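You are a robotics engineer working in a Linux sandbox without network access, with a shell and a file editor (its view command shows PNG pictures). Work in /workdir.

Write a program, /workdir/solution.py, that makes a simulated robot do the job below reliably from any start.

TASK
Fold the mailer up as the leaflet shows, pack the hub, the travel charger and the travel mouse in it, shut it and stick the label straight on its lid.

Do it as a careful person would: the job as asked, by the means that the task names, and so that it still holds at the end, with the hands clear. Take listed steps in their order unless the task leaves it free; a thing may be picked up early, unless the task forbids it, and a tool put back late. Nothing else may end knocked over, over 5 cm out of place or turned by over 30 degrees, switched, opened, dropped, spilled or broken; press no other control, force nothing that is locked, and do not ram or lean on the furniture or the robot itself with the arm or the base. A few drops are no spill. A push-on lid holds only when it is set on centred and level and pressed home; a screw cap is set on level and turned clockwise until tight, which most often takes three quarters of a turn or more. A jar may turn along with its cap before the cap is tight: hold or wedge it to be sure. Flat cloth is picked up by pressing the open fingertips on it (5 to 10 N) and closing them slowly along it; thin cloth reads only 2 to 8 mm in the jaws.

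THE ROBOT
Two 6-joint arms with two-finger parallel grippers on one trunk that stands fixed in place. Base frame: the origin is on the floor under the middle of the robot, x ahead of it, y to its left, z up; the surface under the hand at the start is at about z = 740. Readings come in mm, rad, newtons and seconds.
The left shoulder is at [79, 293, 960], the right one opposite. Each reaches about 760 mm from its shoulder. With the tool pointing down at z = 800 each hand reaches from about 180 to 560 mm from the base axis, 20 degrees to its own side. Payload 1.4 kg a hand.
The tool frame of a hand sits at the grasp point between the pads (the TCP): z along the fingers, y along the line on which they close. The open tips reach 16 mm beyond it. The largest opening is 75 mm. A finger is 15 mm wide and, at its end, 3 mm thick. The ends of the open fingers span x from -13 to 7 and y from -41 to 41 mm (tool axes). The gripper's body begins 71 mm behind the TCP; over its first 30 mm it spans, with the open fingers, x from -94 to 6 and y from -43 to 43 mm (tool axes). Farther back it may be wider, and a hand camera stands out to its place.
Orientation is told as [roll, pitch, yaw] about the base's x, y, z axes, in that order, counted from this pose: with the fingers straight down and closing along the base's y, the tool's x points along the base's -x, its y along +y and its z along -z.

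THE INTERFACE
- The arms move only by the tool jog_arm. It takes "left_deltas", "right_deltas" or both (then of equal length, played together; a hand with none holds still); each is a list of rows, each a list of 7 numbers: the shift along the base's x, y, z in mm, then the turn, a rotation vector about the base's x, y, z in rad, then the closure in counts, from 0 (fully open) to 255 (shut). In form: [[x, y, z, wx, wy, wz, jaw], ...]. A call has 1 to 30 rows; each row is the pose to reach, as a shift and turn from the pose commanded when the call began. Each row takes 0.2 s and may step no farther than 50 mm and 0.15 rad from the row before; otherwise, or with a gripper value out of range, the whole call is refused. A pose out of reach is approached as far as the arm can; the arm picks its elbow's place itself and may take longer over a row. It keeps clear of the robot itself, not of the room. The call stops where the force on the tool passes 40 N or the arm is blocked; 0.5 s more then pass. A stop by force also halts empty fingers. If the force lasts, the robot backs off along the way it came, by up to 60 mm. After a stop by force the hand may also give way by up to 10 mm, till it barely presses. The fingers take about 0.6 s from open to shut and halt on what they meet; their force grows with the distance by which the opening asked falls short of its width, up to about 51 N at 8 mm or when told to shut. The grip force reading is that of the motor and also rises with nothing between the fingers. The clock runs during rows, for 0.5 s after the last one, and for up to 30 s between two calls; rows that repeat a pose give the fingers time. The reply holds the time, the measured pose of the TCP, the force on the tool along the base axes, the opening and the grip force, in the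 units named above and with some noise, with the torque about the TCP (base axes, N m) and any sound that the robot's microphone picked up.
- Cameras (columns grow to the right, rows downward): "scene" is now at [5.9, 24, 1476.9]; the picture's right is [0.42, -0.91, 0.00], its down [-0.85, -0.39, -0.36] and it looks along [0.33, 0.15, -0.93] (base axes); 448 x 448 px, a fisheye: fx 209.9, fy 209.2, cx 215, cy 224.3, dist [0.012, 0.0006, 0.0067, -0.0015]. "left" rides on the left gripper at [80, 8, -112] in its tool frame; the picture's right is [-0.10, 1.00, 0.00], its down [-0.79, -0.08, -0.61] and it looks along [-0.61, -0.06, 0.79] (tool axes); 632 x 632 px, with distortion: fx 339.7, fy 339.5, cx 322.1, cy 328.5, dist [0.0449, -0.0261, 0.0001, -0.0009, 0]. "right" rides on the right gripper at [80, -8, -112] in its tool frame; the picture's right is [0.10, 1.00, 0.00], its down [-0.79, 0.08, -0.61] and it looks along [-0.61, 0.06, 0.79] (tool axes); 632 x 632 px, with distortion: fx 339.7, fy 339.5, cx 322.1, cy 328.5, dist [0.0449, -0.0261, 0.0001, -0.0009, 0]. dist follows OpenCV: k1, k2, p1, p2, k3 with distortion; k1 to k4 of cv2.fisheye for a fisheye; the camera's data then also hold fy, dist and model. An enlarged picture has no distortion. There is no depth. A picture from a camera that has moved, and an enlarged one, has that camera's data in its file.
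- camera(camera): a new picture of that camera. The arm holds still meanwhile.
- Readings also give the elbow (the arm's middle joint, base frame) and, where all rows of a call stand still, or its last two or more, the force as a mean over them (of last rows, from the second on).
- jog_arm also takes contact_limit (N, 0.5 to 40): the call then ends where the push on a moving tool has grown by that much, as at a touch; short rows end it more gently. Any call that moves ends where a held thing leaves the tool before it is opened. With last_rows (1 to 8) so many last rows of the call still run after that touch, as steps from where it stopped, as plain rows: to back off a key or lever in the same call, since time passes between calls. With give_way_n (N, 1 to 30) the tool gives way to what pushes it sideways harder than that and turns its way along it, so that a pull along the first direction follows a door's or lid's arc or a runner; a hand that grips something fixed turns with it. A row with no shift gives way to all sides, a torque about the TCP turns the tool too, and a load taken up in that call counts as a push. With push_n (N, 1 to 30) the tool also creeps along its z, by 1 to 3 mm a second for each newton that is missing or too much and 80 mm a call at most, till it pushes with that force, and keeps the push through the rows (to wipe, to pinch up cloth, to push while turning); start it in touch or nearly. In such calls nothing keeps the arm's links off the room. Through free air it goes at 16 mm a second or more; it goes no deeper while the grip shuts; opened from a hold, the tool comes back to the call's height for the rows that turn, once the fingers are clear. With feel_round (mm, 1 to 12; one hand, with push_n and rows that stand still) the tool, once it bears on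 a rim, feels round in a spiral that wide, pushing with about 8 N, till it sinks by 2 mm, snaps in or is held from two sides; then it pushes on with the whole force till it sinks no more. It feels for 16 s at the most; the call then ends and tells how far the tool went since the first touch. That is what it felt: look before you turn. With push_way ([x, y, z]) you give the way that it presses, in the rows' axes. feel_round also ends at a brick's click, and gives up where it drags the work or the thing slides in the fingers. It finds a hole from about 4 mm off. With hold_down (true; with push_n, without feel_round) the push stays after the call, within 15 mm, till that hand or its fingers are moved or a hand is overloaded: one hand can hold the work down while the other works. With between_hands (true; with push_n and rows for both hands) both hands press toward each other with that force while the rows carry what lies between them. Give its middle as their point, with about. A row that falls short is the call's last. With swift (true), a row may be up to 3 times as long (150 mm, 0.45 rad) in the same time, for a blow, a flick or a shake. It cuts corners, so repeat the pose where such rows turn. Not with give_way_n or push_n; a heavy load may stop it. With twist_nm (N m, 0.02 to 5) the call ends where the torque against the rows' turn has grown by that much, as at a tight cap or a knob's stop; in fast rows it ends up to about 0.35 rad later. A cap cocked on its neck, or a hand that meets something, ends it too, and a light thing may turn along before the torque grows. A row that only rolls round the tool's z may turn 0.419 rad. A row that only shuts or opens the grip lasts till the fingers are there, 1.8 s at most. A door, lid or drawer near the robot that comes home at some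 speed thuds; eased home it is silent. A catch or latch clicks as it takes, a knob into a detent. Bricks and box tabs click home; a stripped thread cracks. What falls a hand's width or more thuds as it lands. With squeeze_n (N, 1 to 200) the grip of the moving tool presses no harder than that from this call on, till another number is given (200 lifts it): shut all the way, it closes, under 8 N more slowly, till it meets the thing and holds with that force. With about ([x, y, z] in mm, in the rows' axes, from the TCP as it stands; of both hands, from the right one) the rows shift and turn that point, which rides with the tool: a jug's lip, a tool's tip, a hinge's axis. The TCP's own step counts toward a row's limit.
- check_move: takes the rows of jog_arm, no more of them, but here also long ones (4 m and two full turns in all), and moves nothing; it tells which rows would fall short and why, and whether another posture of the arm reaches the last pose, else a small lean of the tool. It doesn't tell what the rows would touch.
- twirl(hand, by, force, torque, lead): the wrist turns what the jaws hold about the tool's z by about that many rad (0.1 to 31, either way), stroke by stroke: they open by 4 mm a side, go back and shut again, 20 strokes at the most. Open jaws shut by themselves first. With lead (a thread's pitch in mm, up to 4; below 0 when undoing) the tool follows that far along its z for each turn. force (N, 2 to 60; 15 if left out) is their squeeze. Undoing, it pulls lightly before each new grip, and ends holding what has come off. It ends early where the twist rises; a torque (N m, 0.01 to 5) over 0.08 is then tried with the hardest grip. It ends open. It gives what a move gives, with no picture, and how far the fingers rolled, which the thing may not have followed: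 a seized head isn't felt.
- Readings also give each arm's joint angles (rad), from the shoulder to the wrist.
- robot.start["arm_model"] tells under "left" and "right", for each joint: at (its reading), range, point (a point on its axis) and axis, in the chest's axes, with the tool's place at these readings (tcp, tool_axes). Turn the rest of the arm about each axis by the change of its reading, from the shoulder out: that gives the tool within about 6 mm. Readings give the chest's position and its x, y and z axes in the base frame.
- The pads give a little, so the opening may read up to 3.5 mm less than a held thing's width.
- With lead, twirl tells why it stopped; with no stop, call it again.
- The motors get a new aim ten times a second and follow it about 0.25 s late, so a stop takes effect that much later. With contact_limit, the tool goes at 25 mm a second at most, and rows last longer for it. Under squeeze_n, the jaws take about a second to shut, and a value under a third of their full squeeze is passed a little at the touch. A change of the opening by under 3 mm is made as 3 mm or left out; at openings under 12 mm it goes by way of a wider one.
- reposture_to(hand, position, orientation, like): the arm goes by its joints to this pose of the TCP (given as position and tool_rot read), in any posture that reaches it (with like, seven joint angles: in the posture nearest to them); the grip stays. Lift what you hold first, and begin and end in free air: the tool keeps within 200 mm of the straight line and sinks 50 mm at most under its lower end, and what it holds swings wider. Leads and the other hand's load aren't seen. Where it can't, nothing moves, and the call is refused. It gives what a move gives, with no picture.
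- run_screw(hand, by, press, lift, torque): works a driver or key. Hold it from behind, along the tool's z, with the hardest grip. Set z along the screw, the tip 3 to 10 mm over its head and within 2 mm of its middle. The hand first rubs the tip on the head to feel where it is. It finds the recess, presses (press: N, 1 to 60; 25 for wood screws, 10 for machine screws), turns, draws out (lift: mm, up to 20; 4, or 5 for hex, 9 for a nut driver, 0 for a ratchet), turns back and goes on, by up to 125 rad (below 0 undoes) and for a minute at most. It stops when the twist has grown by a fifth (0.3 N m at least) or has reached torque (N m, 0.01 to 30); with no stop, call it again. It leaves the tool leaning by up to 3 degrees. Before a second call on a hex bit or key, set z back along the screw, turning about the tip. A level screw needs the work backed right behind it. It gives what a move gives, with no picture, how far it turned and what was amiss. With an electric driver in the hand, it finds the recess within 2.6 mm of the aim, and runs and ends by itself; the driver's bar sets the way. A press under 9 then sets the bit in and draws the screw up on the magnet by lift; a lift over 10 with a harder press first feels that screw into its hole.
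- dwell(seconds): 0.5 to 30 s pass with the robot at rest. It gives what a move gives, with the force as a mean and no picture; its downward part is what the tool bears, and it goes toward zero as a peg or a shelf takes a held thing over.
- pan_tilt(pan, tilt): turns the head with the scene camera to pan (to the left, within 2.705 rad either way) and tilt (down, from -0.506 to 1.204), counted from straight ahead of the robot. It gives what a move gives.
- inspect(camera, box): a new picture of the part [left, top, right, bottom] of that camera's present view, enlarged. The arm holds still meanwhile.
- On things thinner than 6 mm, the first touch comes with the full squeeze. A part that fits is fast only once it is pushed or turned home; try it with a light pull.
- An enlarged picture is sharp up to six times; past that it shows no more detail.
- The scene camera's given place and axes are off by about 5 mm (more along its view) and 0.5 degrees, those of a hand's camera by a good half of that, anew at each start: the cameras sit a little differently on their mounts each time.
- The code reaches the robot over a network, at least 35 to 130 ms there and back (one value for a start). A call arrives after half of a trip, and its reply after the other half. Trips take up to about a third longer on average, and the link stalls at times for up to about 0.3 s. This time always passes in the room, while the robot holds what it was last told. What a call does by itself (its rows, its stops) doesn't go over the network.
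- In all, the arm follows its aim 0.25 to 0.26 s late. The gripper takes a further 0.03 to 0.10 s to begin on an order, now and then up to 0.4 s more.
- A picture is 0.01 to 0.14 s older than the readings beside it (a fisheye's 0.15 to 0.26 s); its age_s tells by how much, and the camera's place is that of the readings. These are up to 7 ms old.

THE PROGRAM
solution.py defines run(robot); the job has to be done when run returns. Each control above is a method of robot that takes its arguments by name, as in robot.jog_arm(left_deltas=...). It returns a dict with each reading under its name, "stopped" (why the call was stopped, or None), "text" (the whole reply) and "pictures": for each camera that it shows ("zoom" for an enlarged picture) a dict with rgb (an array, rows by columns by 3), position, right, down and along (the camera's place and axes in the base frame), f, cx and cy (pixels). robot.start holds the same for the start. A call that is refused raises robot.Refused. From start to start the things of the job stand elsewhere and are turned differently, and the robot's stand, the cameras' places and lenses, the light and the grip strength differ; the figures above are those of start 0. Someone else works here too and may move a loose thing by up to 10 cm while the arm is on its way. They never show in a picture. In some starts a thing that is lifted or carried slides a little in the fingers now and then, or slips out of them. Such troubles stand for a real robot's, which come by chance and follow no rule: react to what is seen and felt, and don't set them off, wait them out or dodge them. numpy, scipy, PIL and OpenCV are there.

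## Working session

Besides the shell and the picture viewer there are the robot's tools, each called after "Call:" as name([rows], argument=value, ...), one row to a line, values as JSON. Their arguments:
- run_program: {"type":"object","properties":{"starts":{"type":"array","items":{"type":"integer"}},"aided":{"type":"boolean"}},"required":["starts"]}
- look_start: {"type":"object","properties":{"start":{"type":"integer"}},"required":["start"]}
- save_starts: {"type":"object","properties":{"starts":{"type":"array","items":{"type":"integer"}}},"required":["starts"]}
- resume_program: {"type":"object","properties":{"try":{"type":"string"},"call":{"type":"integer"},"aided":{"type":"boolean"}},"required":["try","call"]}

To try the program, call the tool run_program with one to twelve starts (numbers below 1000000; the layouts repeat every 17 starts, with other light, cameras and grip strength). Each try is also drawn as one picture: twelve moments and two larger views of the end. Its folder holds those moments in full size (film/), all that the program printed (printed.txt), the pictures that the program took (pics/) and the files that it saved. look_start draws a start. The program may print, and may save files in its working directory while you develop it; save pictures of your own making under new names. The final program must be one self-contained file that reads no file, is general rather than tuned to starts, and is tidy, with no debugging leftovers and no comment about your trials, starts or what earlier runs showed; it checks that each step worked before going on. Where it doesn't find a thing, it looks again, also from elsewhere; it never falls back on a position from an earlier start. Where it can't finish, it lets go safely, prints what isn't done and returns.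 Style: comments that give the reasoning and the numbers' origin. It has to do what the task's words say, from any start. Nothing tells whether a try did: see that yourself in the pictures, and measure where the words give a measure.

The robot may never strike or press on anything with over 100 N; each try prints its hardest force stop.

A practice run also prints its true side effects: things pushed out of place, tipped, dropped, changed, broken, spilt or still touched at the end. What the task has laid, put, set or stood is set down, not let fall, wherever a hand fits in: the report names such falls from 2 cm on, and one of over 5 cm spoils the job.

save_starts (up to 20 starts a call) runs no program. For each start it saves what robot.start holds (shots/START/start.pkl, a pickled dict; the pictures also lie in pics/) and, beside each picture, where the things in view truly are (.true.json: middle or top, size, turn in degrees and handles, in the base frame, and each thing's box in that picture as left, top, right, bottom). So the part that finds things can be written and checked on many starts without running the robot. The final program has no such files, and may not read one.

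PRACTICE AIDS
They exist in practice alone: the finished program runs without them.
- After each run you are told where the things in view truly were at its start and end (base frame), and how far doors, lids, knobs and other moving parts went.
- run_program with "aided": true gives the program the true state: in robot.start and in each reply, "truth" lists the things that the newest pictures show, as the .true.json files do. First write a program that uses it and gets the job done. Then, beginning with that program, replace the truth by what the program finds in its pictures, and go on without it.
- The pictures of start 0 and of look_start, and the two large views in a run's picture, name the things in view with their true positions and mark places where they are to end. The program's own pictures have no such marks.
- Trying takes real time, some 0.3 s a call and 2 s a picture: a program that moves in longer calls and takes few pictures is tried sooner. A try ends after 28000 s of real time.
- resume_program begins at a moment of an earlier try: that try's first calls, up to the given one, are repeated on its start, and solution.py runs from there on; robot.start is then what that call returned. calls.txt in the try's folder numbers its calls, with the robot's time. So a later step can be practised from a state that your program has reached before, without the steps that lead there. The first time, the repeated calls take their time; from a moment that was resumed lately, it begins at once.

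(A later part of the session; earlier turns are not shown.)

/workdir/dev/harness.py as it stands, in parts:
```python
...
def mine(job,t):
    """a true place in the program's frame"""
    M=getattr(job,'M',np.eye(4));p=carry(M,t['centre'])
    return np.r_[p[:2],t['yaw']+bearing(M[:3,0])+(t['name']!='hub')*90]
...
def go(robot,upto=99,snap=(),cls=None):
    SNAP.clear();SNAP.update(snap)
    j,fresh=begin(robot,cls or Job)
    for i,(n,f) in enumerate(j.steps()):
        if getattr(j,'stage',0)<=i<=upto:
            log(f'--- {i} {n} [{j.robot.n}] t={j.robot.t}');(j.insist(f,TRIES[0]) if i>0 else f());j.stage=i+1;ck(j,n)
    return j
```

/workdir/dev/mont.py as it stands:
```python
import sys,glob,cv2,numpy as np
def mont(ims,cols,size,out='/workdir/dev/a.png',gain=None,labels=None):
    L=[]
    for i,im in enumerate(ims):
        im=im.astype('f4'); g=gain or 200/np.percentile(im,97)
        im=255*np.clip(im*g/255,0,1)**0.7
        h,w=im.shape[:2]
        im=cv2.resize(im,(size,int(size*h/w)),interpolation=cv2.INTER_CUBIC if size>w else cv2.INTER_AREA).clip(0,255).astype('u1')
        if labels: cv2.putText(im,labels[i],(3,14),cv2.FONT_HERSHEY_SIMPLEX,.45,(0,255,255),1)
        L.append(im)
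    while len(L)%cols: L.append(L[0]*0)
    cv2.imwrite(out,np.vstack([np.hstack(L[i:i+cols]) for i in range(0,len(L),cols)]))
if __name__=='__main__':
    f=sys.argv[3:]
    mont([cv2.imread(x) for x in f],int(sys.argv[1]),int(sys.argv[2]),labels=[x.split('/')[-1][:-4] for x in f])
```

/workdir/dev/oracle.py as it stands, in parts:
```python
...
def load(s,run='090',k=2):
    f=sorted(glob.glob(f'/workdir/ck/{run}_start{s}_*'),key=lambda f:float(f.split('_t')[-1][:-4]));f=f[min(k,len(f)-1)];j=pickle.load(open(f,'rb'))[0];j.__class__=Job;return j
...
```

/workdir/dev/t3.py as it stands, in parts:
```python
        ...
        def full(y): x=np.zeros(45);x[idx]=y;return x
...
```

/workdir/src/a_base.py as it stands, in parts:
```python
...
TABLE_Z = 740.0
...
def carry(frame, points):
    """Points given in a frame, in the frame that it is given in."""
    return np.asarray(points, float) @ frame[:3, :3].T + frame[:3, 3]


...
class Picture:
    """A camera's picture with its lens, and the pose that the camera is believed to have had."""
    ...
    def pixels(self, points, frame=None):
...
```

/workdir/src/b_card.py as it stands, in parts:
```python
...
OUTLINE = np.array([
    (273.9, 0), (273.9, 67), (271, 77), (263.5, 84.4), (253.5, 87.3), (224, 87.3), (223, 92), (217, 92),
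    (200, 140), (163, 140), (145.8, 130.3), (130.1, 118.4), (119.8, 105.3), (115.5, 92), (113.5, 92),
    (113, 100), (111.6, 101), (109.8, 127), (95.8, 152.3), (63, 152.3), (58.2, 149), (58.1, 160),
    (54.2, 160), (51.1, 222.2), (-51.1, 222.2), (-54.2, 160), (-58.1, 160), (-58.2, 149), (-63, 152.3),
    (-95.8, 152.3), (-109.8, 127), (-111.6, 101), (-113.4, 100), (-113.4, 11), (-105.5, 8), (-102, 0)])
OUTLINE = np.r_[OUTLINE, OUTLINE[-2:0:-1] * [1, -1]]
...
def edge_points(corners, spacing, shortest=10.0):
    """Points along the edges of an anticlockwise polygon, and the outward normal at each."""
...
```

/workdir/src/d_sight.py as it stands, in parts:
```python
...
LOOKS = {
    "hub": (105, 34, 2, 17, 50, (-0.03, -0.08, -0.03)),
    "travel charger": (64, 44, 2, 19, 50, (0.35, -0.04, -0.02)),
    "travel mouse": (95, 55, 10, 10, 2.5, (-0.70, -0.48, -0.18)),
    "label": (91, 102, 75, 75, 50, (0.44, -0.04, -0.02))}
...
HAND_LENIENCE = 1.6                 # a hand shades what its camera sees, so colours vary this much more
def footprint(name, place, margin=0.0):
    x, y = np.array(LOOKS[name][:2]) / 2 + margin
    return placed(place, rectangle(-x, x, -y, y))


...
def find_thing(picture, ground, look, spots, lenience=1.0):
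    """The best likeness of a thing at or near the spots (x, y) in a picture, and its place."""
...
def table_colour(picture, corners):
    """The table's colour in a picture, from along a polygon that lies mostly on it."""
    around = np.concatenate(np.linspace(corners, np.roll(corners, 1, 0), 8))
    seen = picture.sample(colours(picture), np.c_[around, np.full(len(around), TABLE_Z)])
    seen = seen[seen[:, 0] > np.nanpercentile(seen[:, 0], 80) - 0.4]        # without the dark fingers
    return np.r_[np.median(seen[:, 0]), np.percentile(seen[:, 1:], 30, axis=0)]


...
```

```bash
cd /workdir && cat dev/harness.py dev/aid.py 2>/dev/null | head -220; cat dev/logs.sh
```

```text
"""dev only: loads src/*.py, adds checkpoints + logging"""
import glob,os,pickle,time,sys
for f in sorted(glob.glob('/workdir/src/*.py')): exec(compile(open(f).read(),f,'exec'))
np.set_printoptions(precision=1,suppress=True,linewidth=200)
SH={'front wall':'F','back wall':'B','lid':'lid','tuck flap':'tuck','left front ear':'LFe','right front ear':'RFe','left back ear':'LBe','right back ear':'RBe','left outer wall':'Lo','left wall top':'Lt','left inner wall':'Li','right outer wall':'Ro','right wall top':'Rt','right inner wall':'Ri','left lid wing':'Lw','right lid wing':'Rw'}
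def log(*a):
    with open('log.txt','a') as f: print(*a,file=f)
class Counted:
    def __init__(s,r,n): s._r=r;s.n=n;s.Refused=r.Refused;s.start=r.start;s.truth=r.start.get('truth');s.t=r.start.get('t');s.calls=[]
    def __getattr__(s,k):
        def f(**kw):
            r=getattr(s._r,k)(**kw);s.n+=1;s.truth=r.get('truth',s.truth);s.t=r.get('t',s.t)
            for l in r['text'].split('\n'):
                if k=='check_move': continue
                if 'of reach' in l or 'so far' not in l and ('sound' in l or 'heard' in l or 'stop' in l or 'short' in l): log('   #',s.n,l)
            return r
        return f
def truth(job):
    o=[]
    for t in job.robot.truth or []:
        n=t['name']
        if n=='mailer': o.insert(0,'box %d,%d,%d'%tuple(t['centre'])+f" h{wrap(t['yaw']+90):.0f}"+(f" TILT {t['tilt']}" if t['tilt'] else ''))
        elif 'now' in t and n[7:] in SH and abs(t['now'])>.9: o.append(f"{SH[n[7:]]}={t['now']:.0f}")
    if not any(x.startswith('B=') for x in o):
        for t in job.robot.truth or []:
            if t['name'].endswith('back ear') and job.place is not None:
                a=np.array(t['axis'])*(1 if 'left' in t['name'] else -1)@job.box[:3,:3];o.append(f'B~{np.degrees(np.arctan2(a[2],a[0])):.0f}');break
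    if not any(x.startswith('F=') for x in o):
        for t in job.robot.truth or []:
            if t['name'].endswith('front ear') and job.place is not None:
                a=np.array(t['axis'])*(1 if 'left' in t['name'] else -1)@job.box[:3,:3];o.append(f'F~{np.degrees(np.arctan2(-a[2],a[0])):.0f}');break
    return ' '.join(o[:1]+sorted(o[1:]))
def state(job,tag,*arms):
    o=f'[{job.robot.n}] {tag}: '+truth(job)
    for a in arms:
        B=invert(job.box)
        o+=f' | {a.name[0]} off {(B@a.tip)[:3,3]-(B@a.aim)[:3,3]} F {a.force.round().astype(int)} g{a.gap}'
    log(o)
def snap(job,tag,w=230,c=(20,0,20),hands=()):
    p=job.look(carry(job.box,np.array(c)+[[0,w,0],[0,-w,0]]));keep(job,p,tag);tr=list(job.robot.truth or [])
    for s in hands:
        keep(job,job.look_from(job.arms[s]),tag+'_'+job.arms[s].name[0]);tr+=[t for t in job.robot.truth or [] if t['name'] not in [x['name'] for x in tr]]
    job.robot.truth=tr
    state(job,tag);return p
def keep(job,p,tag):
    os.makedirs('snaps',exist_ok=True);n=f'snaps/{job.robot.n:04d}_{tag}'
    cv2.imwrite(n+'.png',p.rgb[...,::-1])
    pickle.dump(dict(data={k:v for k,v in p.data.items() if k!='rgb'},frame=p.frame,truth=job.robot.truth,place=job.place,folds=dict(getattr(job,'folds',{})),arms={s:dict(joints=a.joints,slack=a.slack,errors=a.errors,gap=a.gap,goal=a.goal) for s,a in job.arms.items()}),open(n+'.pkl','wb'))
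def ck(job,tag):
    job.rest();r=job.robot;job.robot=None
    os.makedirs('/workdir/ck',exist_ok=True)
    key='%s_%s_%s'%(job.reply['t'],job.reply['left_position'],job.reply['right_position'])
    pickle.dump((job,r.n),open(f'/workdir/ck/{os.path.basename(os.getcwd())}_{r.n}_t{job.reply["t"]}.pkl','wb'));job.robot=r
    log('CHECKPOINT',tag,os.path.basename(os.getcwd()),r.n)
JOB=[]
def begin(robot,cls):
    r=begin_(robot,cls);JOB[:]=[r[0]];return r
def begin_(robot,cls):
    if robot.start.get('t',1)==0: return cls(Counted(robot,0)),True
    st=os.path.basename(os.getcwd()).split('_')[1]
    c=sorted(glob.glob(f'/workdir/ck/*_{st}_*.pkl'),key=lambda f:(abs(float(f.split('_t')[-1][:-4])-robot.start['t']),-os.path.getmtime(f)))
    job,n=pickle.load(open(c[0],'rb'));job.__class__=cls;job.robot=Counted(robot,n);log('RESUMED',c[0],robot.start['t']);job.note(robot.start)
    if type(getattr(job,'stations',None)) is tuple: job.stations=Stations(*job.stations)
    return job,False

def tipzoom(job,a,tag,pt=(0,0,0),w=50):
    p=Picture(job.robot.start['pictures'][a.name]) if a.name in job.robot.start.get('pictures',{}) else Picture(pickle.load(open('/workdir/shots/0/start.pkl','rb'))['pictures'][a.name])
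    u,v=p.pixels(pt,a.camera_seat())
    keep(job,Picture(job.robot.inspect(camera=a.name,box=[int(u-w),int(v-w),int(u+w),int(v+w)])['pictures']['zoom'],a.tip@a.camera_seat()),tag)

def ang(job,name):
    for t in job.robot.truth or []:
        if t['name']=='mailer '+name: return t['now']
    return float('nan')
def tplace(job):
    for t in job.robot.truth or []:
        if t['name']=='mailer': return np.array([*t['centre'][:2],wrap(t['yaw']+90)])+getattr(job,'off',np.array([4,-5.4,-.4]))

def safe(f):
    def run(robot):
        try: f(robot)
        except Exception as e:
            import traceback
            log('EXC',repr(e),[(os.path.basename(x.filename)[:3],x.lineno) for x in traceback.extract_tb(e.__traceback__)][1:])
            if JOB: snap(JOB[0],'exc',hands=SIDES);state(JOB[0],'exc',*JOB[0].arms.values());log([(invert(JOB[0].box)@a.tip)[:3,3] for a in JOB[0].arms.values()])
    return run

def zoomat(job,a,tag,pt,w=50):
    """zoom of a hand camera at a point of the mailer's frame"""
    p=Picture(pickle.load(open('/workdir/shots/1/start.pkl','rb'))['pictures'][a.name],a.tip@a.camera_seat())
    u,v=np.clip(p.pixels(carry(job.box,pt)),w,632-w)
    keep(job,Picture(job.robot.inspect(camera=a.name,box=[int(u-w),int(v-w),int(u+w),int(v+w)])['pictures']['zoom'],p.frame),tag)
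def fine(job,side='left'):
    a=[ang(job,side+n) for n in(' outer wall',' wall top',' inner wall')];c=np.cumsum(a)
    log('   fine',a,'tab y %.1f z %.1f'%(FLOOR_Y+[57,7,58]@cos(c),1.4+[57,7,58]@sin(c)))
def thing(job,name):
    for t in job.robot.truth or []:
        if t['name']==name: return np.array([*t['centre'][:2],t['yaw']])+getattr(job,'off',np.array([4,-5.4,-.4]))
def tlog(job,*names):
    log('   ',*[f"{t['name']} {t['centre']} yaw {t['yaw']} tilt {t['tilt']} z{t['foot_top_z']};" for t in job.robot.truth or [] if t['name'] in names])

SNAP=set();TRIES=[2]
def fmt(a):
    if isinstance(a,(float,np.floating)): return f'{a:.2f}'
    if isinstance(a,(tuple,list)): return '('+','.join(map(fmt,a))+')'
    return str(a)
def pn(n): return n if isinstance(n,str) else ('L' if n[1]>0 else 'R')+n[0]
def mine(job,t):
    """a true place in the program's frame"""
    M=getattr(job,'M',np.eye(4));p=carry(M,t['centre'])
    return np.r_[p[:2],t['yaw']+bearing(M[:3,0])+(t['name']!='hub')*90]
def align(job):
    m=[t for t in job.robot.truth or [] if t['name']=='mailer']
    if m: job.M=job.box@invert(on_table(*m[0]['centre'][:2],m[0]['yaw']+90))
def err(job,name,place):
    for t in job.robot.truth or []:
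        if t['name']==name and place is not None:
            e=place-mine(job,t);e[2]=wrap(e[2],180);return f'err{e}'
    return 'err?'
def trace(job,tag,*args):
    if "play" in job.__dict__: return
    arms=[a for a in args if isinstance(a,Arm)];pics=[a for a in args if isinstance(a,Picture)];rest=[a for a in args if not isinstance(a,(Arm,Picture))]
    for p in pics: keep(job,p,tag.replace(' ','_'))
    n=job.robot.n
    if tag=='gauged': return align(job)
    if tag=='seek': return log(f'[{n}] seek',args[0],fmt(args[1]),err(job,args[0],args[1][1]))
    if tag=='sight': return log(f'[{n}] sight',*map(fmt,rest),err(job,rest[0],None if rest[2] is None else job.things[rest[0]]+rest[2]))
    if tag=='survey': return log(f'[{n}] survey',job.place,err(job,'mailer',job.place),fmt(rest[1]),*[f'{pn(k)}:{job.folds[k]:.0f}' for k in rest[0]],'|',truth(job))
    if tag in('label','slip'):
        T={t['name']:t for t in job.robot.truth or []};e=''
        if 'label' in T and 'mailer' in T: m,l=T['mailer'],T['label'];e=f"true {about(UP,-m['yaw']-90)@(np.array(l['centre'])-m['centre'])} {wrap(l['yaw']-m['yaw'])}"
        return log(f'[{n}] label',*map(fmt,rest),e)
    if tag in('lag','dragged','note'): return log(f'[{n}]',tag,*map(fmt,rest))
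    if tag in SNAP or tag=='trouble' or '*' in SNAP:
        tr=[]
        for nm,p in [('',job.look(carry(job.box,np.array([20,0,20])+[[0,260,0],[0,-260,0]])))]:
            keep(job,p,tag.replace(' ','_'));tr=list(job.robot.truth or [])
        for a in arms:
            keep(job,job.look_from(a),tag.replace(' ','_')+'_'+a.name[0]);tr+=[t for t in job.robot.truth or [] if t['name'] not in [x['name'] for x in tr]]
        job.robot.truth=tr
    state(job,' '.join([tag]+list(map(fmt,rest))),*arms)
def go(robot,upto=99,snap=(),cls=None):
    SNAP.clear();SNAP.update(snap)
    j,fresh=begin(robot,cls or Job)
    for i,(n,f) in enumerate(j.steps()):
        if getattr(j,'stage',0)<=i<=upto:
            log(f'--- {i} {n} [{j.robot.n}] t={j.robot.t}');(j.insist(f,TRIES[0]) if i>0 else f());j.stage=i+1;ck(j,n)
    return j
from harness import *
import harness
#!/bin/bash
# logs.sh RUN [grep pattern]
cd /workdir; for r in $(ls -dv runs/$1*); do echo "== $r"; cat $r/log.txt | grep -v CHECKPOINT | grep -E "${2:-.}" | if [ -n "$Q" ]; then sed -E 's/ ([LR][FB]e|[LR][iot])=[-0-9]+//g'; else cat; fi | tr -s ' ' | cut -c1-${W:-230} | tail -${T:-1000}; done; date
```

View /workdir/runs/100_start81/film.png

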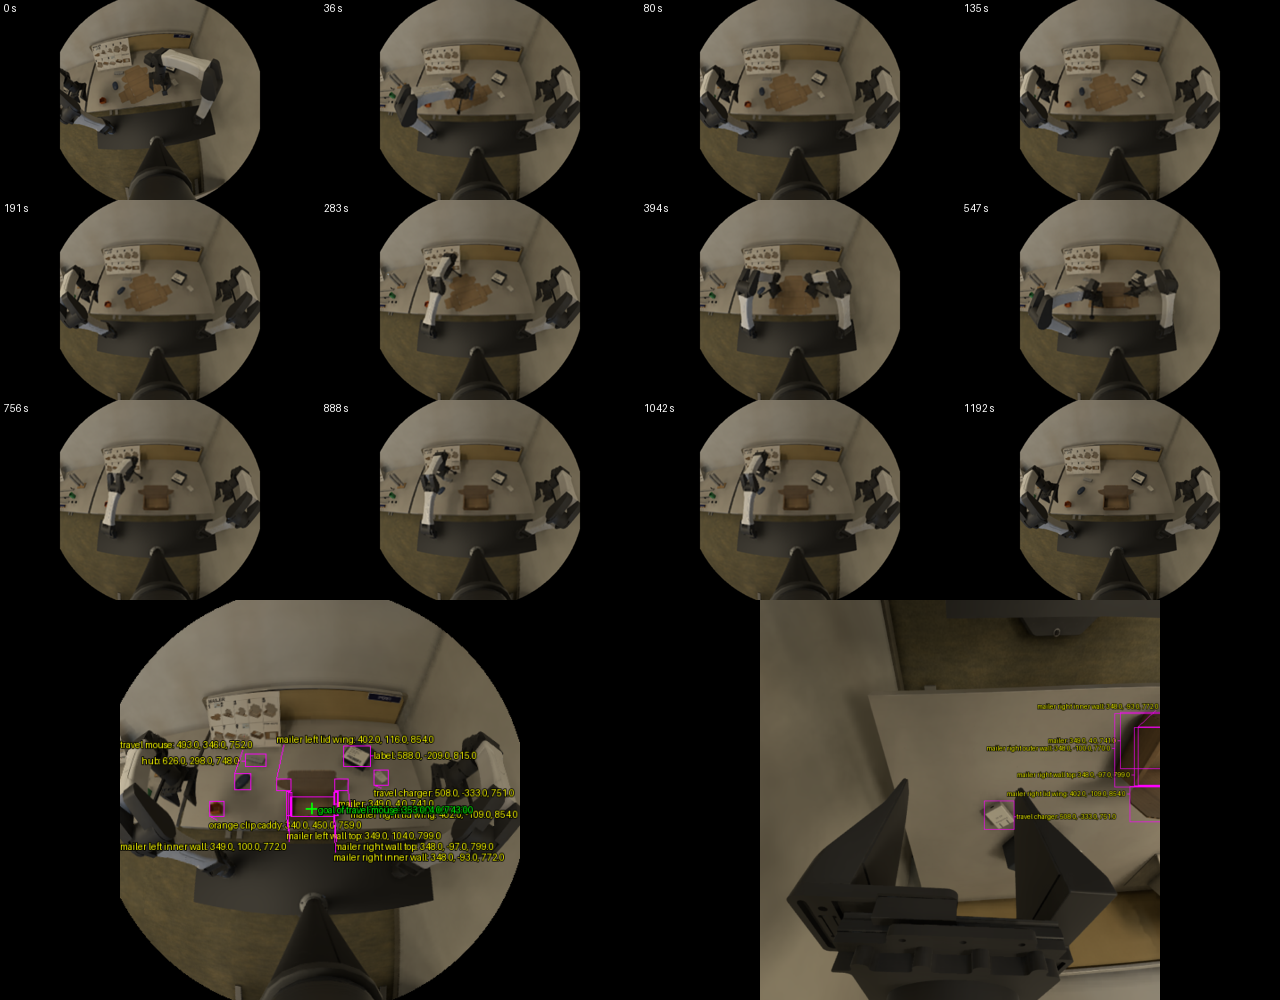

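```bash
cd /workdir && sed -n 395,480p runs/100_start81/calls.txt | cut -c1-170
```

```text
395 640.3 s jog_arm
396 644.3 s jog_arm
397 645.7 s jog_arm
398 647.8 s jog_arm
399 649.8 s jog_arm
400 652.1 s jog_arm
401 656.4 s jog_arm
402 659.0 s jog_arm
403 663.1 s jog_arm
404 664.3 s jog_arm
405 666.4 s jog_arm
406 667.2 s reposture_to
407 668.0 s reposture_to
408 668.8 s jog_arm
409 670.2 s jog_arm
410 673.2 s jog_arm
411 675.9 s jog_arm
412 677.8 s jog_arm
413 680.0 s jog_arm
414 680.1 s inspect
415 685.2 s jog_arm
416 686.2 s jog_arm
417 688.7 s jog_arm
418 690.1 s jog_arm
419 690.2 s inspect
420 691.5 s jog_arm
421 693.8 s jog_arm
422 695.2 s jog_arm
423 695.3 s inspect
424 698.0 s jog_arm
425 702.3 s jog_arm
426 704.3 s jog_arm
427 704.4 s inspect
428 704.6 s inspect
429 709.0 s jog_arm
430 710.9 s jog_arm
431 711.9 s jog_arm
432 712.9 s jog_arm
433 713.0 s camera
434 714.1 s jog_arm
435 718.4 s jog_arm
436 718.5 s inspect
437 718.6 s inspect
438 718.7 s inspect
439 718.8 s inspect
440 718.9 s inspect
441 719.0 s inspect
442 719.1 s inspect
443 719.3 s inspect
444 731.0 s jog_arm
445 732.6 s jog_arm
446 733.7 s jog_arm
447 734.7 s jog_arm
448 734.8 s camera
449 735.7 s jog_arm
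450 739.7 s jog_arm
451 739.9 s inspect
452 740.0 s inspect
453 741.1 s jog_arm
454 741.1 s inspect
455 741.3 s inspect
456 741.4 s inspect
457 741.5 s inspect
458 741.6 s inspect
459 741.7 s inspect
460 741.9 s inspect
461 742.0 s inspect
462 753.8 s jog_arm
463 755.4 s jog_arm
464 756.4 s jog_arm
465 757.4 s jog_arm
466 757.5 s camera
467 758.7 s jog_arm
468 762.9 s jog_arm
469 763.0 s inspect
470 763.1 s inspect
471 763.2 s inspect
472 763.3 s inspect
473 763.5 s inspect
474 763.8 s inspect
475 763.9 s inspect
476 764.0 s inspect
477 775.4 s jog_arm
478 777.0 s jog_arm
479 778.0 s jog_arm
480 779.0 s jog_arm
```

```bash
cd /workdir && cat > solution.py <<'E'
import sys;sys.path.insert(0,'/workdir/dev')
from aid import *
TRIES[0]=1
@safe
def run(robot): go(robot,upto=1,snap={'gripped'})
E
cat src/d_sight.py | sed -n 1,125p
```

```text
# ---------------------------------------------------------------- the things on the table

# Length, width, heights of the rim that faces the camera and of the far one, and how square the
# outline is (2 would be an ellipse); then light and the two tints over those of the table.
LOOKS = {
    "hub": (105, 34, 2, 17, 50, (-0.03, -0.08, -0.03)),
    "travel charger": (64, 44, 2, 19, 50, (0.35, -0.04, -0.02)),
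    "travel mouse": (95, 55, 10, 10, 2.5, (-0.70, -0.48, -0.18)),
    "label": (91, 102, 75, 75, 50, (0.44, -0.04, -0.02))}
FEEDER = rectangle(-46, 98, -60, 60)        # with the label on it, from the label's middle
GOODS = ("hub", "travel charger", "travel mouse")
GOODS_HEIGHT = 23.0
LOW, TALL = 45.0, 82.0              # heights allowed for a small thing that has to stay, and for a large one
SURE, LIKELY = 0.35, 0.22           # a thing in plain view has a likeness of 0.4 to 0.7
HAND_LENIENCE = 1.6                 # a hand shades what its camera sees, so colours vary this much more


def footprint(name, place, margin=0.0):
    x, y = np.array(LOOKS[name][:2]) / 2 + margin
    return placed(place, rectangle(-x, x, -y, y))


def colours(picture, blur=0.8):
    logs = picture.logs(blur)
    return np.dstack([logs[..., 1], tints(logs)])


def disc(radius):
    return cv2.getStructuringElement(cv2.MORPH_ELLIPSE, (2 * int(radius / CELL) + 1,) * 2)


def cells(points):
    """The indices of the table's map for points."""
    at = ((np.asarray(points)[..., :2] - [MAP_X[0], MAP_Y[0]]) / CELL).round().astype(int)
    return tuple(np.moveaxis(at.clip(0, [len(MAP_X) - 1, len(MAP_Y) - 1]), -1, 0))


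def patch(corners):
    """The cells of the map within a polygon."""
    return cv2.fillPoly(np.zeros((len(MAP_X), len(MAP_Y)), np.uint8), [np.int32(np.c_[cells(corners)[::-1]])], 1)


def placed(places, points):
    """Points (x, y) of a thing, for each of many places (x, y, heading) of it."""
    places = np.asarray(places, float)[..., None, :]
    x, y, c, s = *np.transpose(points)[:2], cos(places[..., 2]), sin(places[..., 2])
    return np.stack([places[..., 0] + c * x - s * y, places[..., 1] + s * x + c * y], -1)


def likeness(picture, image, look, spread, places, probe):
    """From 0 to 1 for each place: has it the thing's colour, with a step within probe mm of all four sides?"""
    length, width, low, high, power, colour = look

    def at(points, z):
        flat = placed(places, points)
        return np.nan_to_num(picture.sample(image, np.dstack([flat, TABLE_Z + z + 0 * flat[..., 0]])), nan=9)
    t = np.linspace(-0.8, 0.8, 8)
    bulge = (1 - abs(t) ** power) ** (1 / power)
    rim = np.r_[np.c_[bulge, t], np.c_[-bulge, t], np.c_[t, bulge], np.c_[t, -bulge]] * [length / 2, width / 2]
    out = np.repeat([(1, 0), (-1, 0), (0, 1), (0, -1)], 8, 0)
    facing = np.sum((picture.frame[:2, 3] - placed(places, rim)) * placed(places * [0, 0, 1], out), -1) > 0
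    outmost, sides = np.where(facing, low, high), 0
    for z, share in ((outmost, 0.6), (high, 0.4)):
        step = (at(rim + probe * out, z) - at(rim - probe * out, z)).clip(-1, 1)
        step /= np.linalg.norm(step, axis=-1, keepdims=True) + (0.3 if low > 50 else 0.12)
        # Along a true side the steps are alike, so they are averaged with their signs.
        sides += share * np.linalg.norm(step.reshape(-1, 8, 4, 3).mean(2), axis=-1)
    inside = at(np.r_[0.35 * rim[::4], 0.75 * rim[1::3]], high)
    off = np.sum(((inside - colour) / spread) ** 2, -1)
    near, far = at(rim + 10 * out, outmost), at(rim + 16 * out, outmost)
    # Behind the label lies the black top of its feeder; round the goods the ground is plain.
    setting = far[:, :8, 0] < -0.5 if low > 50 else np.linalg.norm(near - far, axis=-1) < 0.2
    return sides.prod(1) ** 0.125 * np.exp(-off ** 2).mean(1) * setting.mean(1)


def find_thing(picture, ground, look, spots, lenience=1.0):
    """The best likeness of a thing at or near the spots (x, y) in a picture, and its place."""
    image = (colours(picture) - ground).astype(np.float32)
    spread = lenience * ([0.3, 0.15, 0.07] + np.abs(look[5]) / 4)
    # Only spots of its colour are tried, and only those with an edge in every direction.
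    rough = cv2.morphologyEx(image[..., 0], cv2.MORPH_GRADIENT, np.ones((5, 5)))
    tops = np.c_[spots, np.full(len(spots), TABLE_Z + look[3])][:, None]
    tops = tops[np.all(abs(picture.sample(cv2.blur(image, (9, 9)), tops)[:, 0] - look[5]) < spread, -1)]
    rays = np.arange(12, look[0] * 0.75, 2)[:, None] * [[[cos(a), sin(a), 0]] for a in range(0, 360, 60)]
    edged = picture.sample(rough, tops[:, None] + rays).max(-1) > 0.05
    spots = tops[edged.sum(1) >= 5, 0, :2]
    best = (0.0, None)
    if not len(spots):
        return best
    places = np.array([np.c_[spots, np.full(len(spots), heading)] for heading in range(-90, 90, 9)])
    scores = np.concatenate([likeness(picture, image, look, spread, row, 4.0) for row in places])
    around = np.mgrid[-2:3, -2:3, -2:3].reshape(3, -1).T
    for place in places.reshape(-1, 3)[np.argsort(-scores)[:4]]:
        for step, probe in ((2.5, 2.5), (1.0, 1.5), (0.4, 1.2)):
            scores = likeness(picture, image, look, spread, place + step * around, probe)
            place = place + step * around[scores.argmax()]
        if scores.max() > best[0]:
            best = (scores.max(), place)
    return best


def map_table(pictures, blank):
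    """The colour of the table, and the cells in which it is bare all the way to the blank."""
    points = grid(MAP_X, MAP_Y, TABLE_Z)
    layers = np.full(points.shape[:2] + (4,), np.nan, np.float32)
    for picture in pictures:
        image = colours(picture, 1.5)
        rough = cv2.morphologyEx(image[..., 0], cv2.MORPH_GRADIENT, np.ones((5, 5)))
        seen = picture.sample(np.dstack([image, rough]), points)
        layers = np.where(np.isnan(seen[..., :1]), layers, seen)
    ring = cv2.dilate(blank, disc(40)) > cv2.dilate(blank, disc(12))
    ground = np.nanmedian(layers[ring, :3], 0)
    plain = (layers[..., 3] < 0.09) & np.all(abs(layers[..., :3] - ground) < [0.6, 0.14, 0.07], -1)
    _, parts = cv2.connectedComponents(cv2.morphologyEx(np.uint8(plain), cv2.MORPH_OPEN, disc(8)), connectivity=4)
    bare = np.isin(parts, parts[ring]) & (parts > 0)
    return ground, bare.astype(np.uint8)


def find_edge(picture):
    """The x of the table's front edge from a hand's camera over it: the floor beyond is darker."""
    xs, y = np.arange(130, picture.frame[0, 3] + 10), picture.frame[1, 3]
    blue = picture.sample(picture.logs(), grid(xs, np.arange(y - 200, y + 200, 2.0), TABLE_Z))[..., 2]
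    rise = np.nan_to_num(blue[2:] - blue[:-2]).clip(-0.4, 0.4).mean(1)
```

Call:
run_program(starts=[81,98], aided=true)

```text
start 81: the program ran to its end; ended at 219 s after 207 calls; force stops 0; side effects: none; picture: runs/101_start81/film.png
truly, at the start (base frame, mm): mailer middle [428.0, 73.0, 741.0], turned -68.0 degrees; hub middle [637.0, 309.0, 748.0], turned -99.0 degrees; mailer inside top [431.0, 74.0, 743.0], turned -68.0 degrees; travel charger middle [435.0, -226.0, 751.0], turned -64.0 degrees; travel mouse middle [484.0, 335.0, 752.0], turned 107.0 degrees; label middle [588.0, -209.0, 815.0], turned -124.0 degrees; mailer front wall middle [349.0, 41.0, 741.0], turned to 0.0 degrees (shut 90.0, open 0.0); mailer right front ear middle [397.0, -75.0, 741.0], turned to -0.0 degrees (shut 90.0, open 0.0); orange clip caddy middle [340.0, 450.0, 759.0], turned -84.0 degrees; mailer right outer wall middle [477.0, -50.0, 741.0], turned to -0.0 degrees (shut 90.0, open 0.0); mailer left front ear middle [303.0, 157.0, 741.0], turned to -0.0 degrees (shut 90.0, open 0.0); mailer right wall top middle [489.0, -79.0, 741.0], turned to 0.0 degrees (shut 90.0, open 0.0); mailer right inner wall middle [501.0, -108.0, 741.0], turned to 0.0 degrees (shut 90.0, open 0.0); mailer left outer wall middle [378.0, 195.0, 741.0], turned to -0.0 degrees (shut 90.0, open 0.0); mailer right back ear middle [552.0, -12.0, 741.0], turned to 0.0 degrees (shut 90.0, open 0.0); mailer back wall middle [507.0, 105.0, 741.0], turned to -0.0 degrees (shut 90.0, open 0.0)
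truly, at the end (base frame, mm): mailer middle [428.0, 73.0, 741.0], turned -68.0 degrees; hub middle [570.0, 403.0, 748.0], turned 152.0 degrees; mailer inside top [431.0, 74.0, 743.0], turned -68.0 degrees; travel charger middle [500.0, -338.0, 751.0], turned -56.0 degrees; travel mouse middle [502.0, 347.0, 752.0], turned 56.0 degrees; label middle [588.0, -209.0, 815.0], turned -124.0 degrees; orange clip caddy middle [340.0, 450.0, 759.0], turned -84.0 degrees; mailer left inner wall middle [354.0, 253.0, 741.0], turned to 0.0 degrees (shut 90.0, open 0.0); mailer left wall top middle [366.0, 224.0, 741.0], turned to 0.0 degrees (shut 90.0, open 0.0); mailer left outer wall middle [378.0, 195.0, 741.0], turned to -0.0 degrees (shut 90.0, open 0.0); mailer left front ear middle [303.0, 157.0, 741.0], turned to -0.0 degrees (shut 90.0, open 0.0); mailer left back ear middle [458.0, 220.0, 741.0], turned to 0.0 degrees (shut 90.0, open 0.0); mailer left lid wing middle [542.0, 241.0, 741.0], turned to 0.0 degrees (shut 90.0, open 0.0)
truly, parts that move: mailer front wall turns from 90 (shut) to 0 (open) degrees: 0 at the start, 0 to 0 on the way, 0 at the end; mailer right front ear turns from 90 (shut) to 0 (open) degrees: -0 at the start, -0 to -0 on the way, -0 at the end; mailer right outer wall turns from 90 (shut) to 0 (open) degrees: -0 at the start, -0 to -0 on the way, -0 at the end; mailer left front ear turns from 90 (shut) to 0 (open) degrees: -0 at the start, -0 to -0 on the way, -0 at the end; mailer right wall top turns from 90 (shut) to 0 (open) degrees: 0 at the start, 0 to 0 on the way, 0 at the end; mailer right inner wall turns from 90 (shut) to 0 (open) degrees: 0 at the start, 0 to 0 on the way, 0 at the end; mailer left outer wall turns from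 90 (shut) to 0 (open) degrees: -0 at the start, -0 to -0 on the way, -0 at the end; mailer right back ear turns from 90 (shut) to 0 (open) degrees: 0 at the start, 0 to 0 on the way, 0 at the end

start 98: the program ran to its end; ended at 217 s after 225 calls; force stops 0; side effects: none; picture: runs/101_start98/film.png
truly, at the start (base frame, mm): mailer middle [428.0, 72.0, 741.0], turned -68.0 degrees; hub middle [637.0, 309.0, 748.0], turned -99.0 degrees; mailer inside top [431.0, 74.0, 743.0], turned -68.0 degrees; travel charger middle [435.0, -226.0, 751.0], turned -64.0 degrees; travel mouse middle [484.0, 335.0, 752.0], turned 107.0 degrees; label middle [588.0, -209.0, 815.0], turned -124.0 degrees; mailer left front ear middle [303.0, 156.0, 741.0], turned to -0.0 degrees (shut 90.0, open 0.0); mailer left wall top middle [366.0, 224.0, 741.0], turned to 0.0 degrees (shut 90.0, open 0.0); mailer left inner wall middle [354.0, 253.0, 741.0], turned to 0.0 degrees (shut 90.0, open 0.0); mailer left outer wall middle [378.0, 195.0, 741.0], turned to -0.0 degrees (shut 90.0, open 0.0); mailer front wall middle [349.0, 40.0, 741.0], turned to 0.0 degrees (shut 90.0, open 0.0); mailer left back ear middle [458.0, 219.0, 741.0], turned to 0.0 degrees (shut 90.0, open 0.0); mailer back wall middle [507.0, 104.0, 741.0], turned to -0.0 degrees (shut 90.0, open 0.0); orange clip caddy middle [340.0, 450.0, 759.0], turned -84.0 degrees; mailer left lid wing middle [542.0, 241.0, 741.0], turned to 0.0 degrees (shut 90.0, open 0.0); mailer right front ear middle [397.0, -75.0, 741.0], turned to -0.0 degrees (shut 90.0, open 0.0)
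truly, at the end (base frame, mm): mailer middle [428.0, 72.0, 741.0], turned -68.0 degrees; hub middle [575.0, 380.0, 748.0], turned 149.0 degrees; mailer inside top [431.0, 74.0, 743.0], turned -68.0 degrees; travel charger middle [489.0, -351.0, 751.0], turned -58.0 degrees; travel mouse middle [489.0, 346.0, 752.0], turned 55.0 degrees; label middle [588.0, -209.0, 815.0], turned -124.0 degrees; orange clip caddy middle [340.0, 450.0, 759.0], turned -84.0 degrees; mailer left inner wall middle [354.0, 253.0, 741.0], turned to 0.0 degrees (shut 90.0, open 0.0); mailer left wall top middle [366.0, 224.0, 741.0], turned to 0.0 degrees (shut 90.0, open 0.0); mailer left outer wall middle [378.0, 195.0, 741.0], turned to -0.0 degrees (shut 90.0, open 0.0); mailer left front ear middle [303.0, 156.0, 741.0], turned to -0.0 degrees (shut 90.0, open 0.0); mailer left back ear middle [458.0, 219.0, 741.0], turned to 0.0 degrees (shut 90.0, open 0.0); mailer left lid wing middle [542.0, 241.0, 741.0], turned to 0.0 degrees (shut 90.0, open 0.0)
truly, parts that move: mailer left front ear turns from 90 (shut) to 0 (open) degrees: -0 at the start, -0 to -0 on the way, -0 at the end; mailer left wall top turns from 90 (shut) to 0 (open) degrees: 0 at the start, 0 to 0 on the way, 0 at the end; mailer left inner wall turns from 90 (shut) to 0 (open) degrees: 0 at the start, 0 to 0 on the way, 0 at the end; mailer left outer wall turns from 90 (shut) to 0 (open) degrees: -0 at the start, -0 to -0 on the way, -0 at the end; mailer front wall turns from 90 (shut) to 0 (open) degrees: 0 at the start, 0 to 0 on the way, 0 at the end; mailer left back ear turns from 90 (shut) to 0 (open) degrees: 0 at the start, 0 to 0 on the way, 0 at the end; mailer back wall turns from 90 (shut) to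 0 (open) degrees: -0 at the start, -0 to -0 on the way, -0 at the end; mailer left lid wing turns from 90 (shut) to 0 (open) degrees: 0 at the start, 0 to 0 on the way, 0 at the end
```

```bash
cd /workdir && dev/logs.sh 101; ls runs/101_start81/snaps/*.png
```

```text
== runs/101_start81
--- 0 finding the things [0] t=0.0
[55] seek label (0.66,[ 591.6 -210.1 -33.4]) err[-0.4 1.4 0.3]
[55] seek travel mouse (0.53,[481.7 329.7 19. ]) err[-3.6 -2.3 1.7]
[55] seek travel charger (0.69,[ 439.4 -228.4 26.4]) err[0.3 0.9 0.1]
[55] seek hub (0.38,[637.9 304.5 80.5]) err[-0.5 -2.2 -0.8]
--- 1 making room [56] t=95.7
[124] note 1 1 (144.00,[292.5 -10. 0. ]) (92.00,[375. 20. 0.]) (42.00,[375. 20. 0.]) (87.00,[345. -40. 5.]) (60.00,[355. 0. 0.])
[128] sight travel mouse 0.62 [ 0. 1.5 -0.8] err[-3.6 -0.8 0.9]
[134] gripped: box 428,73,741 h22 B~0 F~-0 | l off [-0.9 -1. 0.3] F [-1 0 1] g54.2
[151] seek travel mouse (0.47,[501.5 341.5 -32. ]) err[-1.7 -2.5 1.7]
[155] sight travel charger 0.65 [1.1 0.5 0.6] err[1.4 1.4 0.7]
[161] gripped: box 428,73,741 h22 B~0 F~-0 | r off [-0.3 -0. 0.1] F [-1 0 1] g43.8
[178] seek travel charger (0.68,[ 505. -339.6 34.6]) err[0.3 1.4 0.3]
[181] sight hub 0.42 [12.4 0.6 0.1] err[11.9 -1.6 -0.7]
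[187] gripped: box 428,73,741 h22 B~0 | l off [ 0.5 -1.2 0.1] F [1 0 3] g35.3
[204] seek hub (0.46,[570.9 399.4 -28.5]) err[-0. -1. -0.8]
== runs/101_start98
--- 0 finding the things [0] t=0.0
[55] seek label (0.67,[ 587.6 -204.9 -33. ]) err[-0.4 0.8 0.3]
[55] seek travel mouse (0.52,[474. 334.5 20. ]) err[-3.8 -2.6 2.3]
[55] seek travel charger (0.70,[ 435.4 -224. 27.8]) err[0.2 0.4 1.1]
[55] seek hub (0.38,[630.3 310. 80.6]) err[-0.7 -2.9 -1.1]
--- 1 making room [56] t=83.6
[141] note 1 1 (150.00,[288.5 -10. 0. ]) (84.00,[365. 20. 0.]) (34.00,[365. 20. 0.]) (87.00,[345. -40. 5.]) (60.00,[355. 0. 0.])
[144] sight travel mouse 0.62 [ 0.6 0.9 -1.4] err[-3.2 -1.7 0.9]
[150] gripped: box 428,72,741 h22 B~0 F~-0 | l off [ 0.7 -0.6 0.9] F [1 0 3] g54.2
[167] seek travel mouse (0.50,[481.4 346.5 -29.6]) err[-1.2 -1.7 4.7]
[172] sight travel charger 0.66 [ 0.6 0. -0.2] err[0.8 0.4 0.9]
[178] gripped: box 428,72,741 h22 B~0 F~-0 | r off [ 1.6 -0.8 -0.4] F [0 0 0] g43.7
[195] seek travel charger (0.70,[ 490.4 -348. 33.4]) err[-0.2 0.8 0.7]
[199] sight hub 0.43 [12. -0.9 -0.4] err[11.3 -3.8 -1.5]
[205] gripped: box 428,72,741 h22 B~0 | l off [ 1.8 -1.7 1.7] F [1 0 2] g34.7
[222] seek hub (0.46,[567.8 381.1 -31.1]) err[-0.4 -2.1 -0.8]
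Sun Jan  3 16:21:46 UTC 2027
runs/101_start81/snaps/0128_sight.png
runs/101_start81/snaps/0133_gripped.png
runs/101_start81/snaps/0134_gripped_l.png
runs/101_start81/snaps/0155_sight.png
runs/101_start81/snaps/0160_gripped.png
runs/101_start81/snaps/0161_gripped_r.png
runs/101_start81/snaps/0181_sight.png
runs/101_start81/snaps/0186_gripped.png
runs/101_start81/snaps/0187_gripped_l.png
```

```bash
cd /workdir && python dev/mont.py 2 632 runs/101_start81/snaps/0181_sight.png runs/101_start81/snaps/0187_gripped_l.png
```

```text
(no output)
```

View /workdir/dev/a.png

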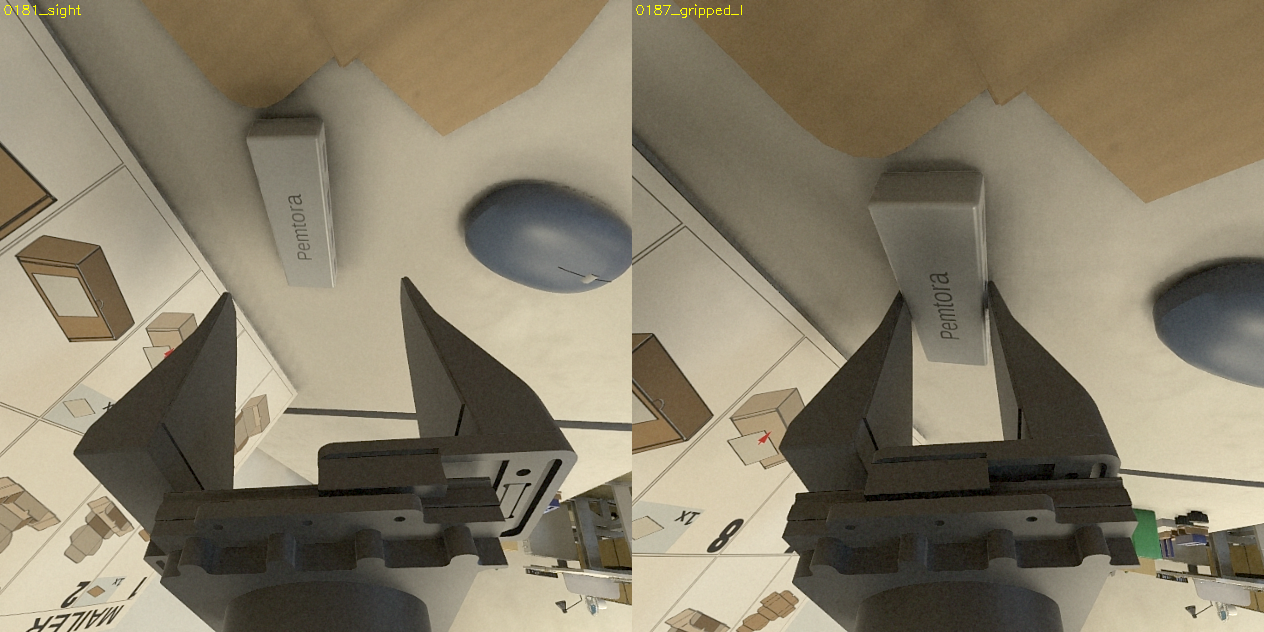

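```bash
cd /workdir && cat > dev/t60.py <<'E'
import sys;sys.path.insert(0,'/workdir/dev')
from harness import *
f=sys.argv[1];name=sys.argv[2]
d=pickle.load(open(f+'.pkl','rb'));rgb=cv2.imread(f+'.png')[...,::-1].copy()
p=Picture(dict(d['data'],rgb=rgb),d['frame'])
job,n=pickle.load(open(sorted(glob.glob('/workdir/ck/%s_*'%f.split('/')[1]),key=os.path.getmtime)[0],'rb'))
t=[t for t in d['truth'] if t['name']==name][0];print(t)
tp=mine(job,t);print('true',tp,'head',job.things[name])
place=job.things[name]
ground = table_colour(p, footprint(name, place, 22 + LOOKS[name][2] * 0.8))
spots = place[:2] + np.mgrid[-12:13:4, -12:13:4].reshape(2, -1).T
s,found=find_thing(p,ground,LOOKS[name],spots,HAND_LENIENCE);print(s,found)
print('cam',d['frame'][:3,3],'told',p.told[:3,3])
im=cv2.resize(rgb[...,::-1],None,fx=2,fy=2)
for pl,c in((tp,(0,255,0)),(found,(0,0,255))):
    for z in (0,17):
        q=footprint(name,pl);cv2.polylines(im,[np.int32(2*p.pixels(np.c_[q,np.full(4,TABLE_Z+z)])+.5)],True,c,1)
q=carry(job.box,np.c_[edge_points(OUTLINE,3)[0],np.full(len(edge_points(OUTLINE,3)[0]),3)])
for u in p.pixels(q):
    if np.all(np.isfinite(u)) and abs(u).max()<2000: cv2.circle(im,tuple(np.int32(2*u+.5)),1,(255,0,0),-1)
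cv2.imwrite('dev/a.png',im[:800])
for s,a in d['arms'].items(): print(s,np.round(a['joints'],2).tolist(),np.round(a['errors'],3).tolist())
E
python dev/t60.py runs/101_start81/snaps/0181_sight hub
```

```text
{'name': 'hub', 'centre': [637.0, 309.0, 748.0], 'size': [105.0, 34.0, 17.0], 'yaw': -99.0, 'tilt': 0, 'foot_top_z': [740.0, 757.0]}
true [638.4 306.7 -98.7] head [637.9 304.5  80.5]
0.4199693631727573 [650.3 305.1  80.6]
cam [581.2 176.8 908.5] told [583.6 178.8 915.5]Traceback (most recent call last):
  File "/workdir/dev/t60.py", line 18, in <module>
    q=carry(job.box,np.c_[edge_points(OUTLINE,3)[0],np.full(len(edge_points(OUTLINE,3)[0]),3)])
  File "/workdir/src/a_base.py", line 64, in carry
    return np.asarray(points, float) @ frame[:3, :3].T + frame[:3, 3]
           ~~~~~~~~~~~~~~~~~~~~~~~~~~^~~~~~~~~~~~~~~~~
ValueError: matmul: Input operand 1 has a mismatch in its core dimension 0, with gufunc signature (n?,k),(k,m?)->(n?,m?) (size 3 is different from 4)
```

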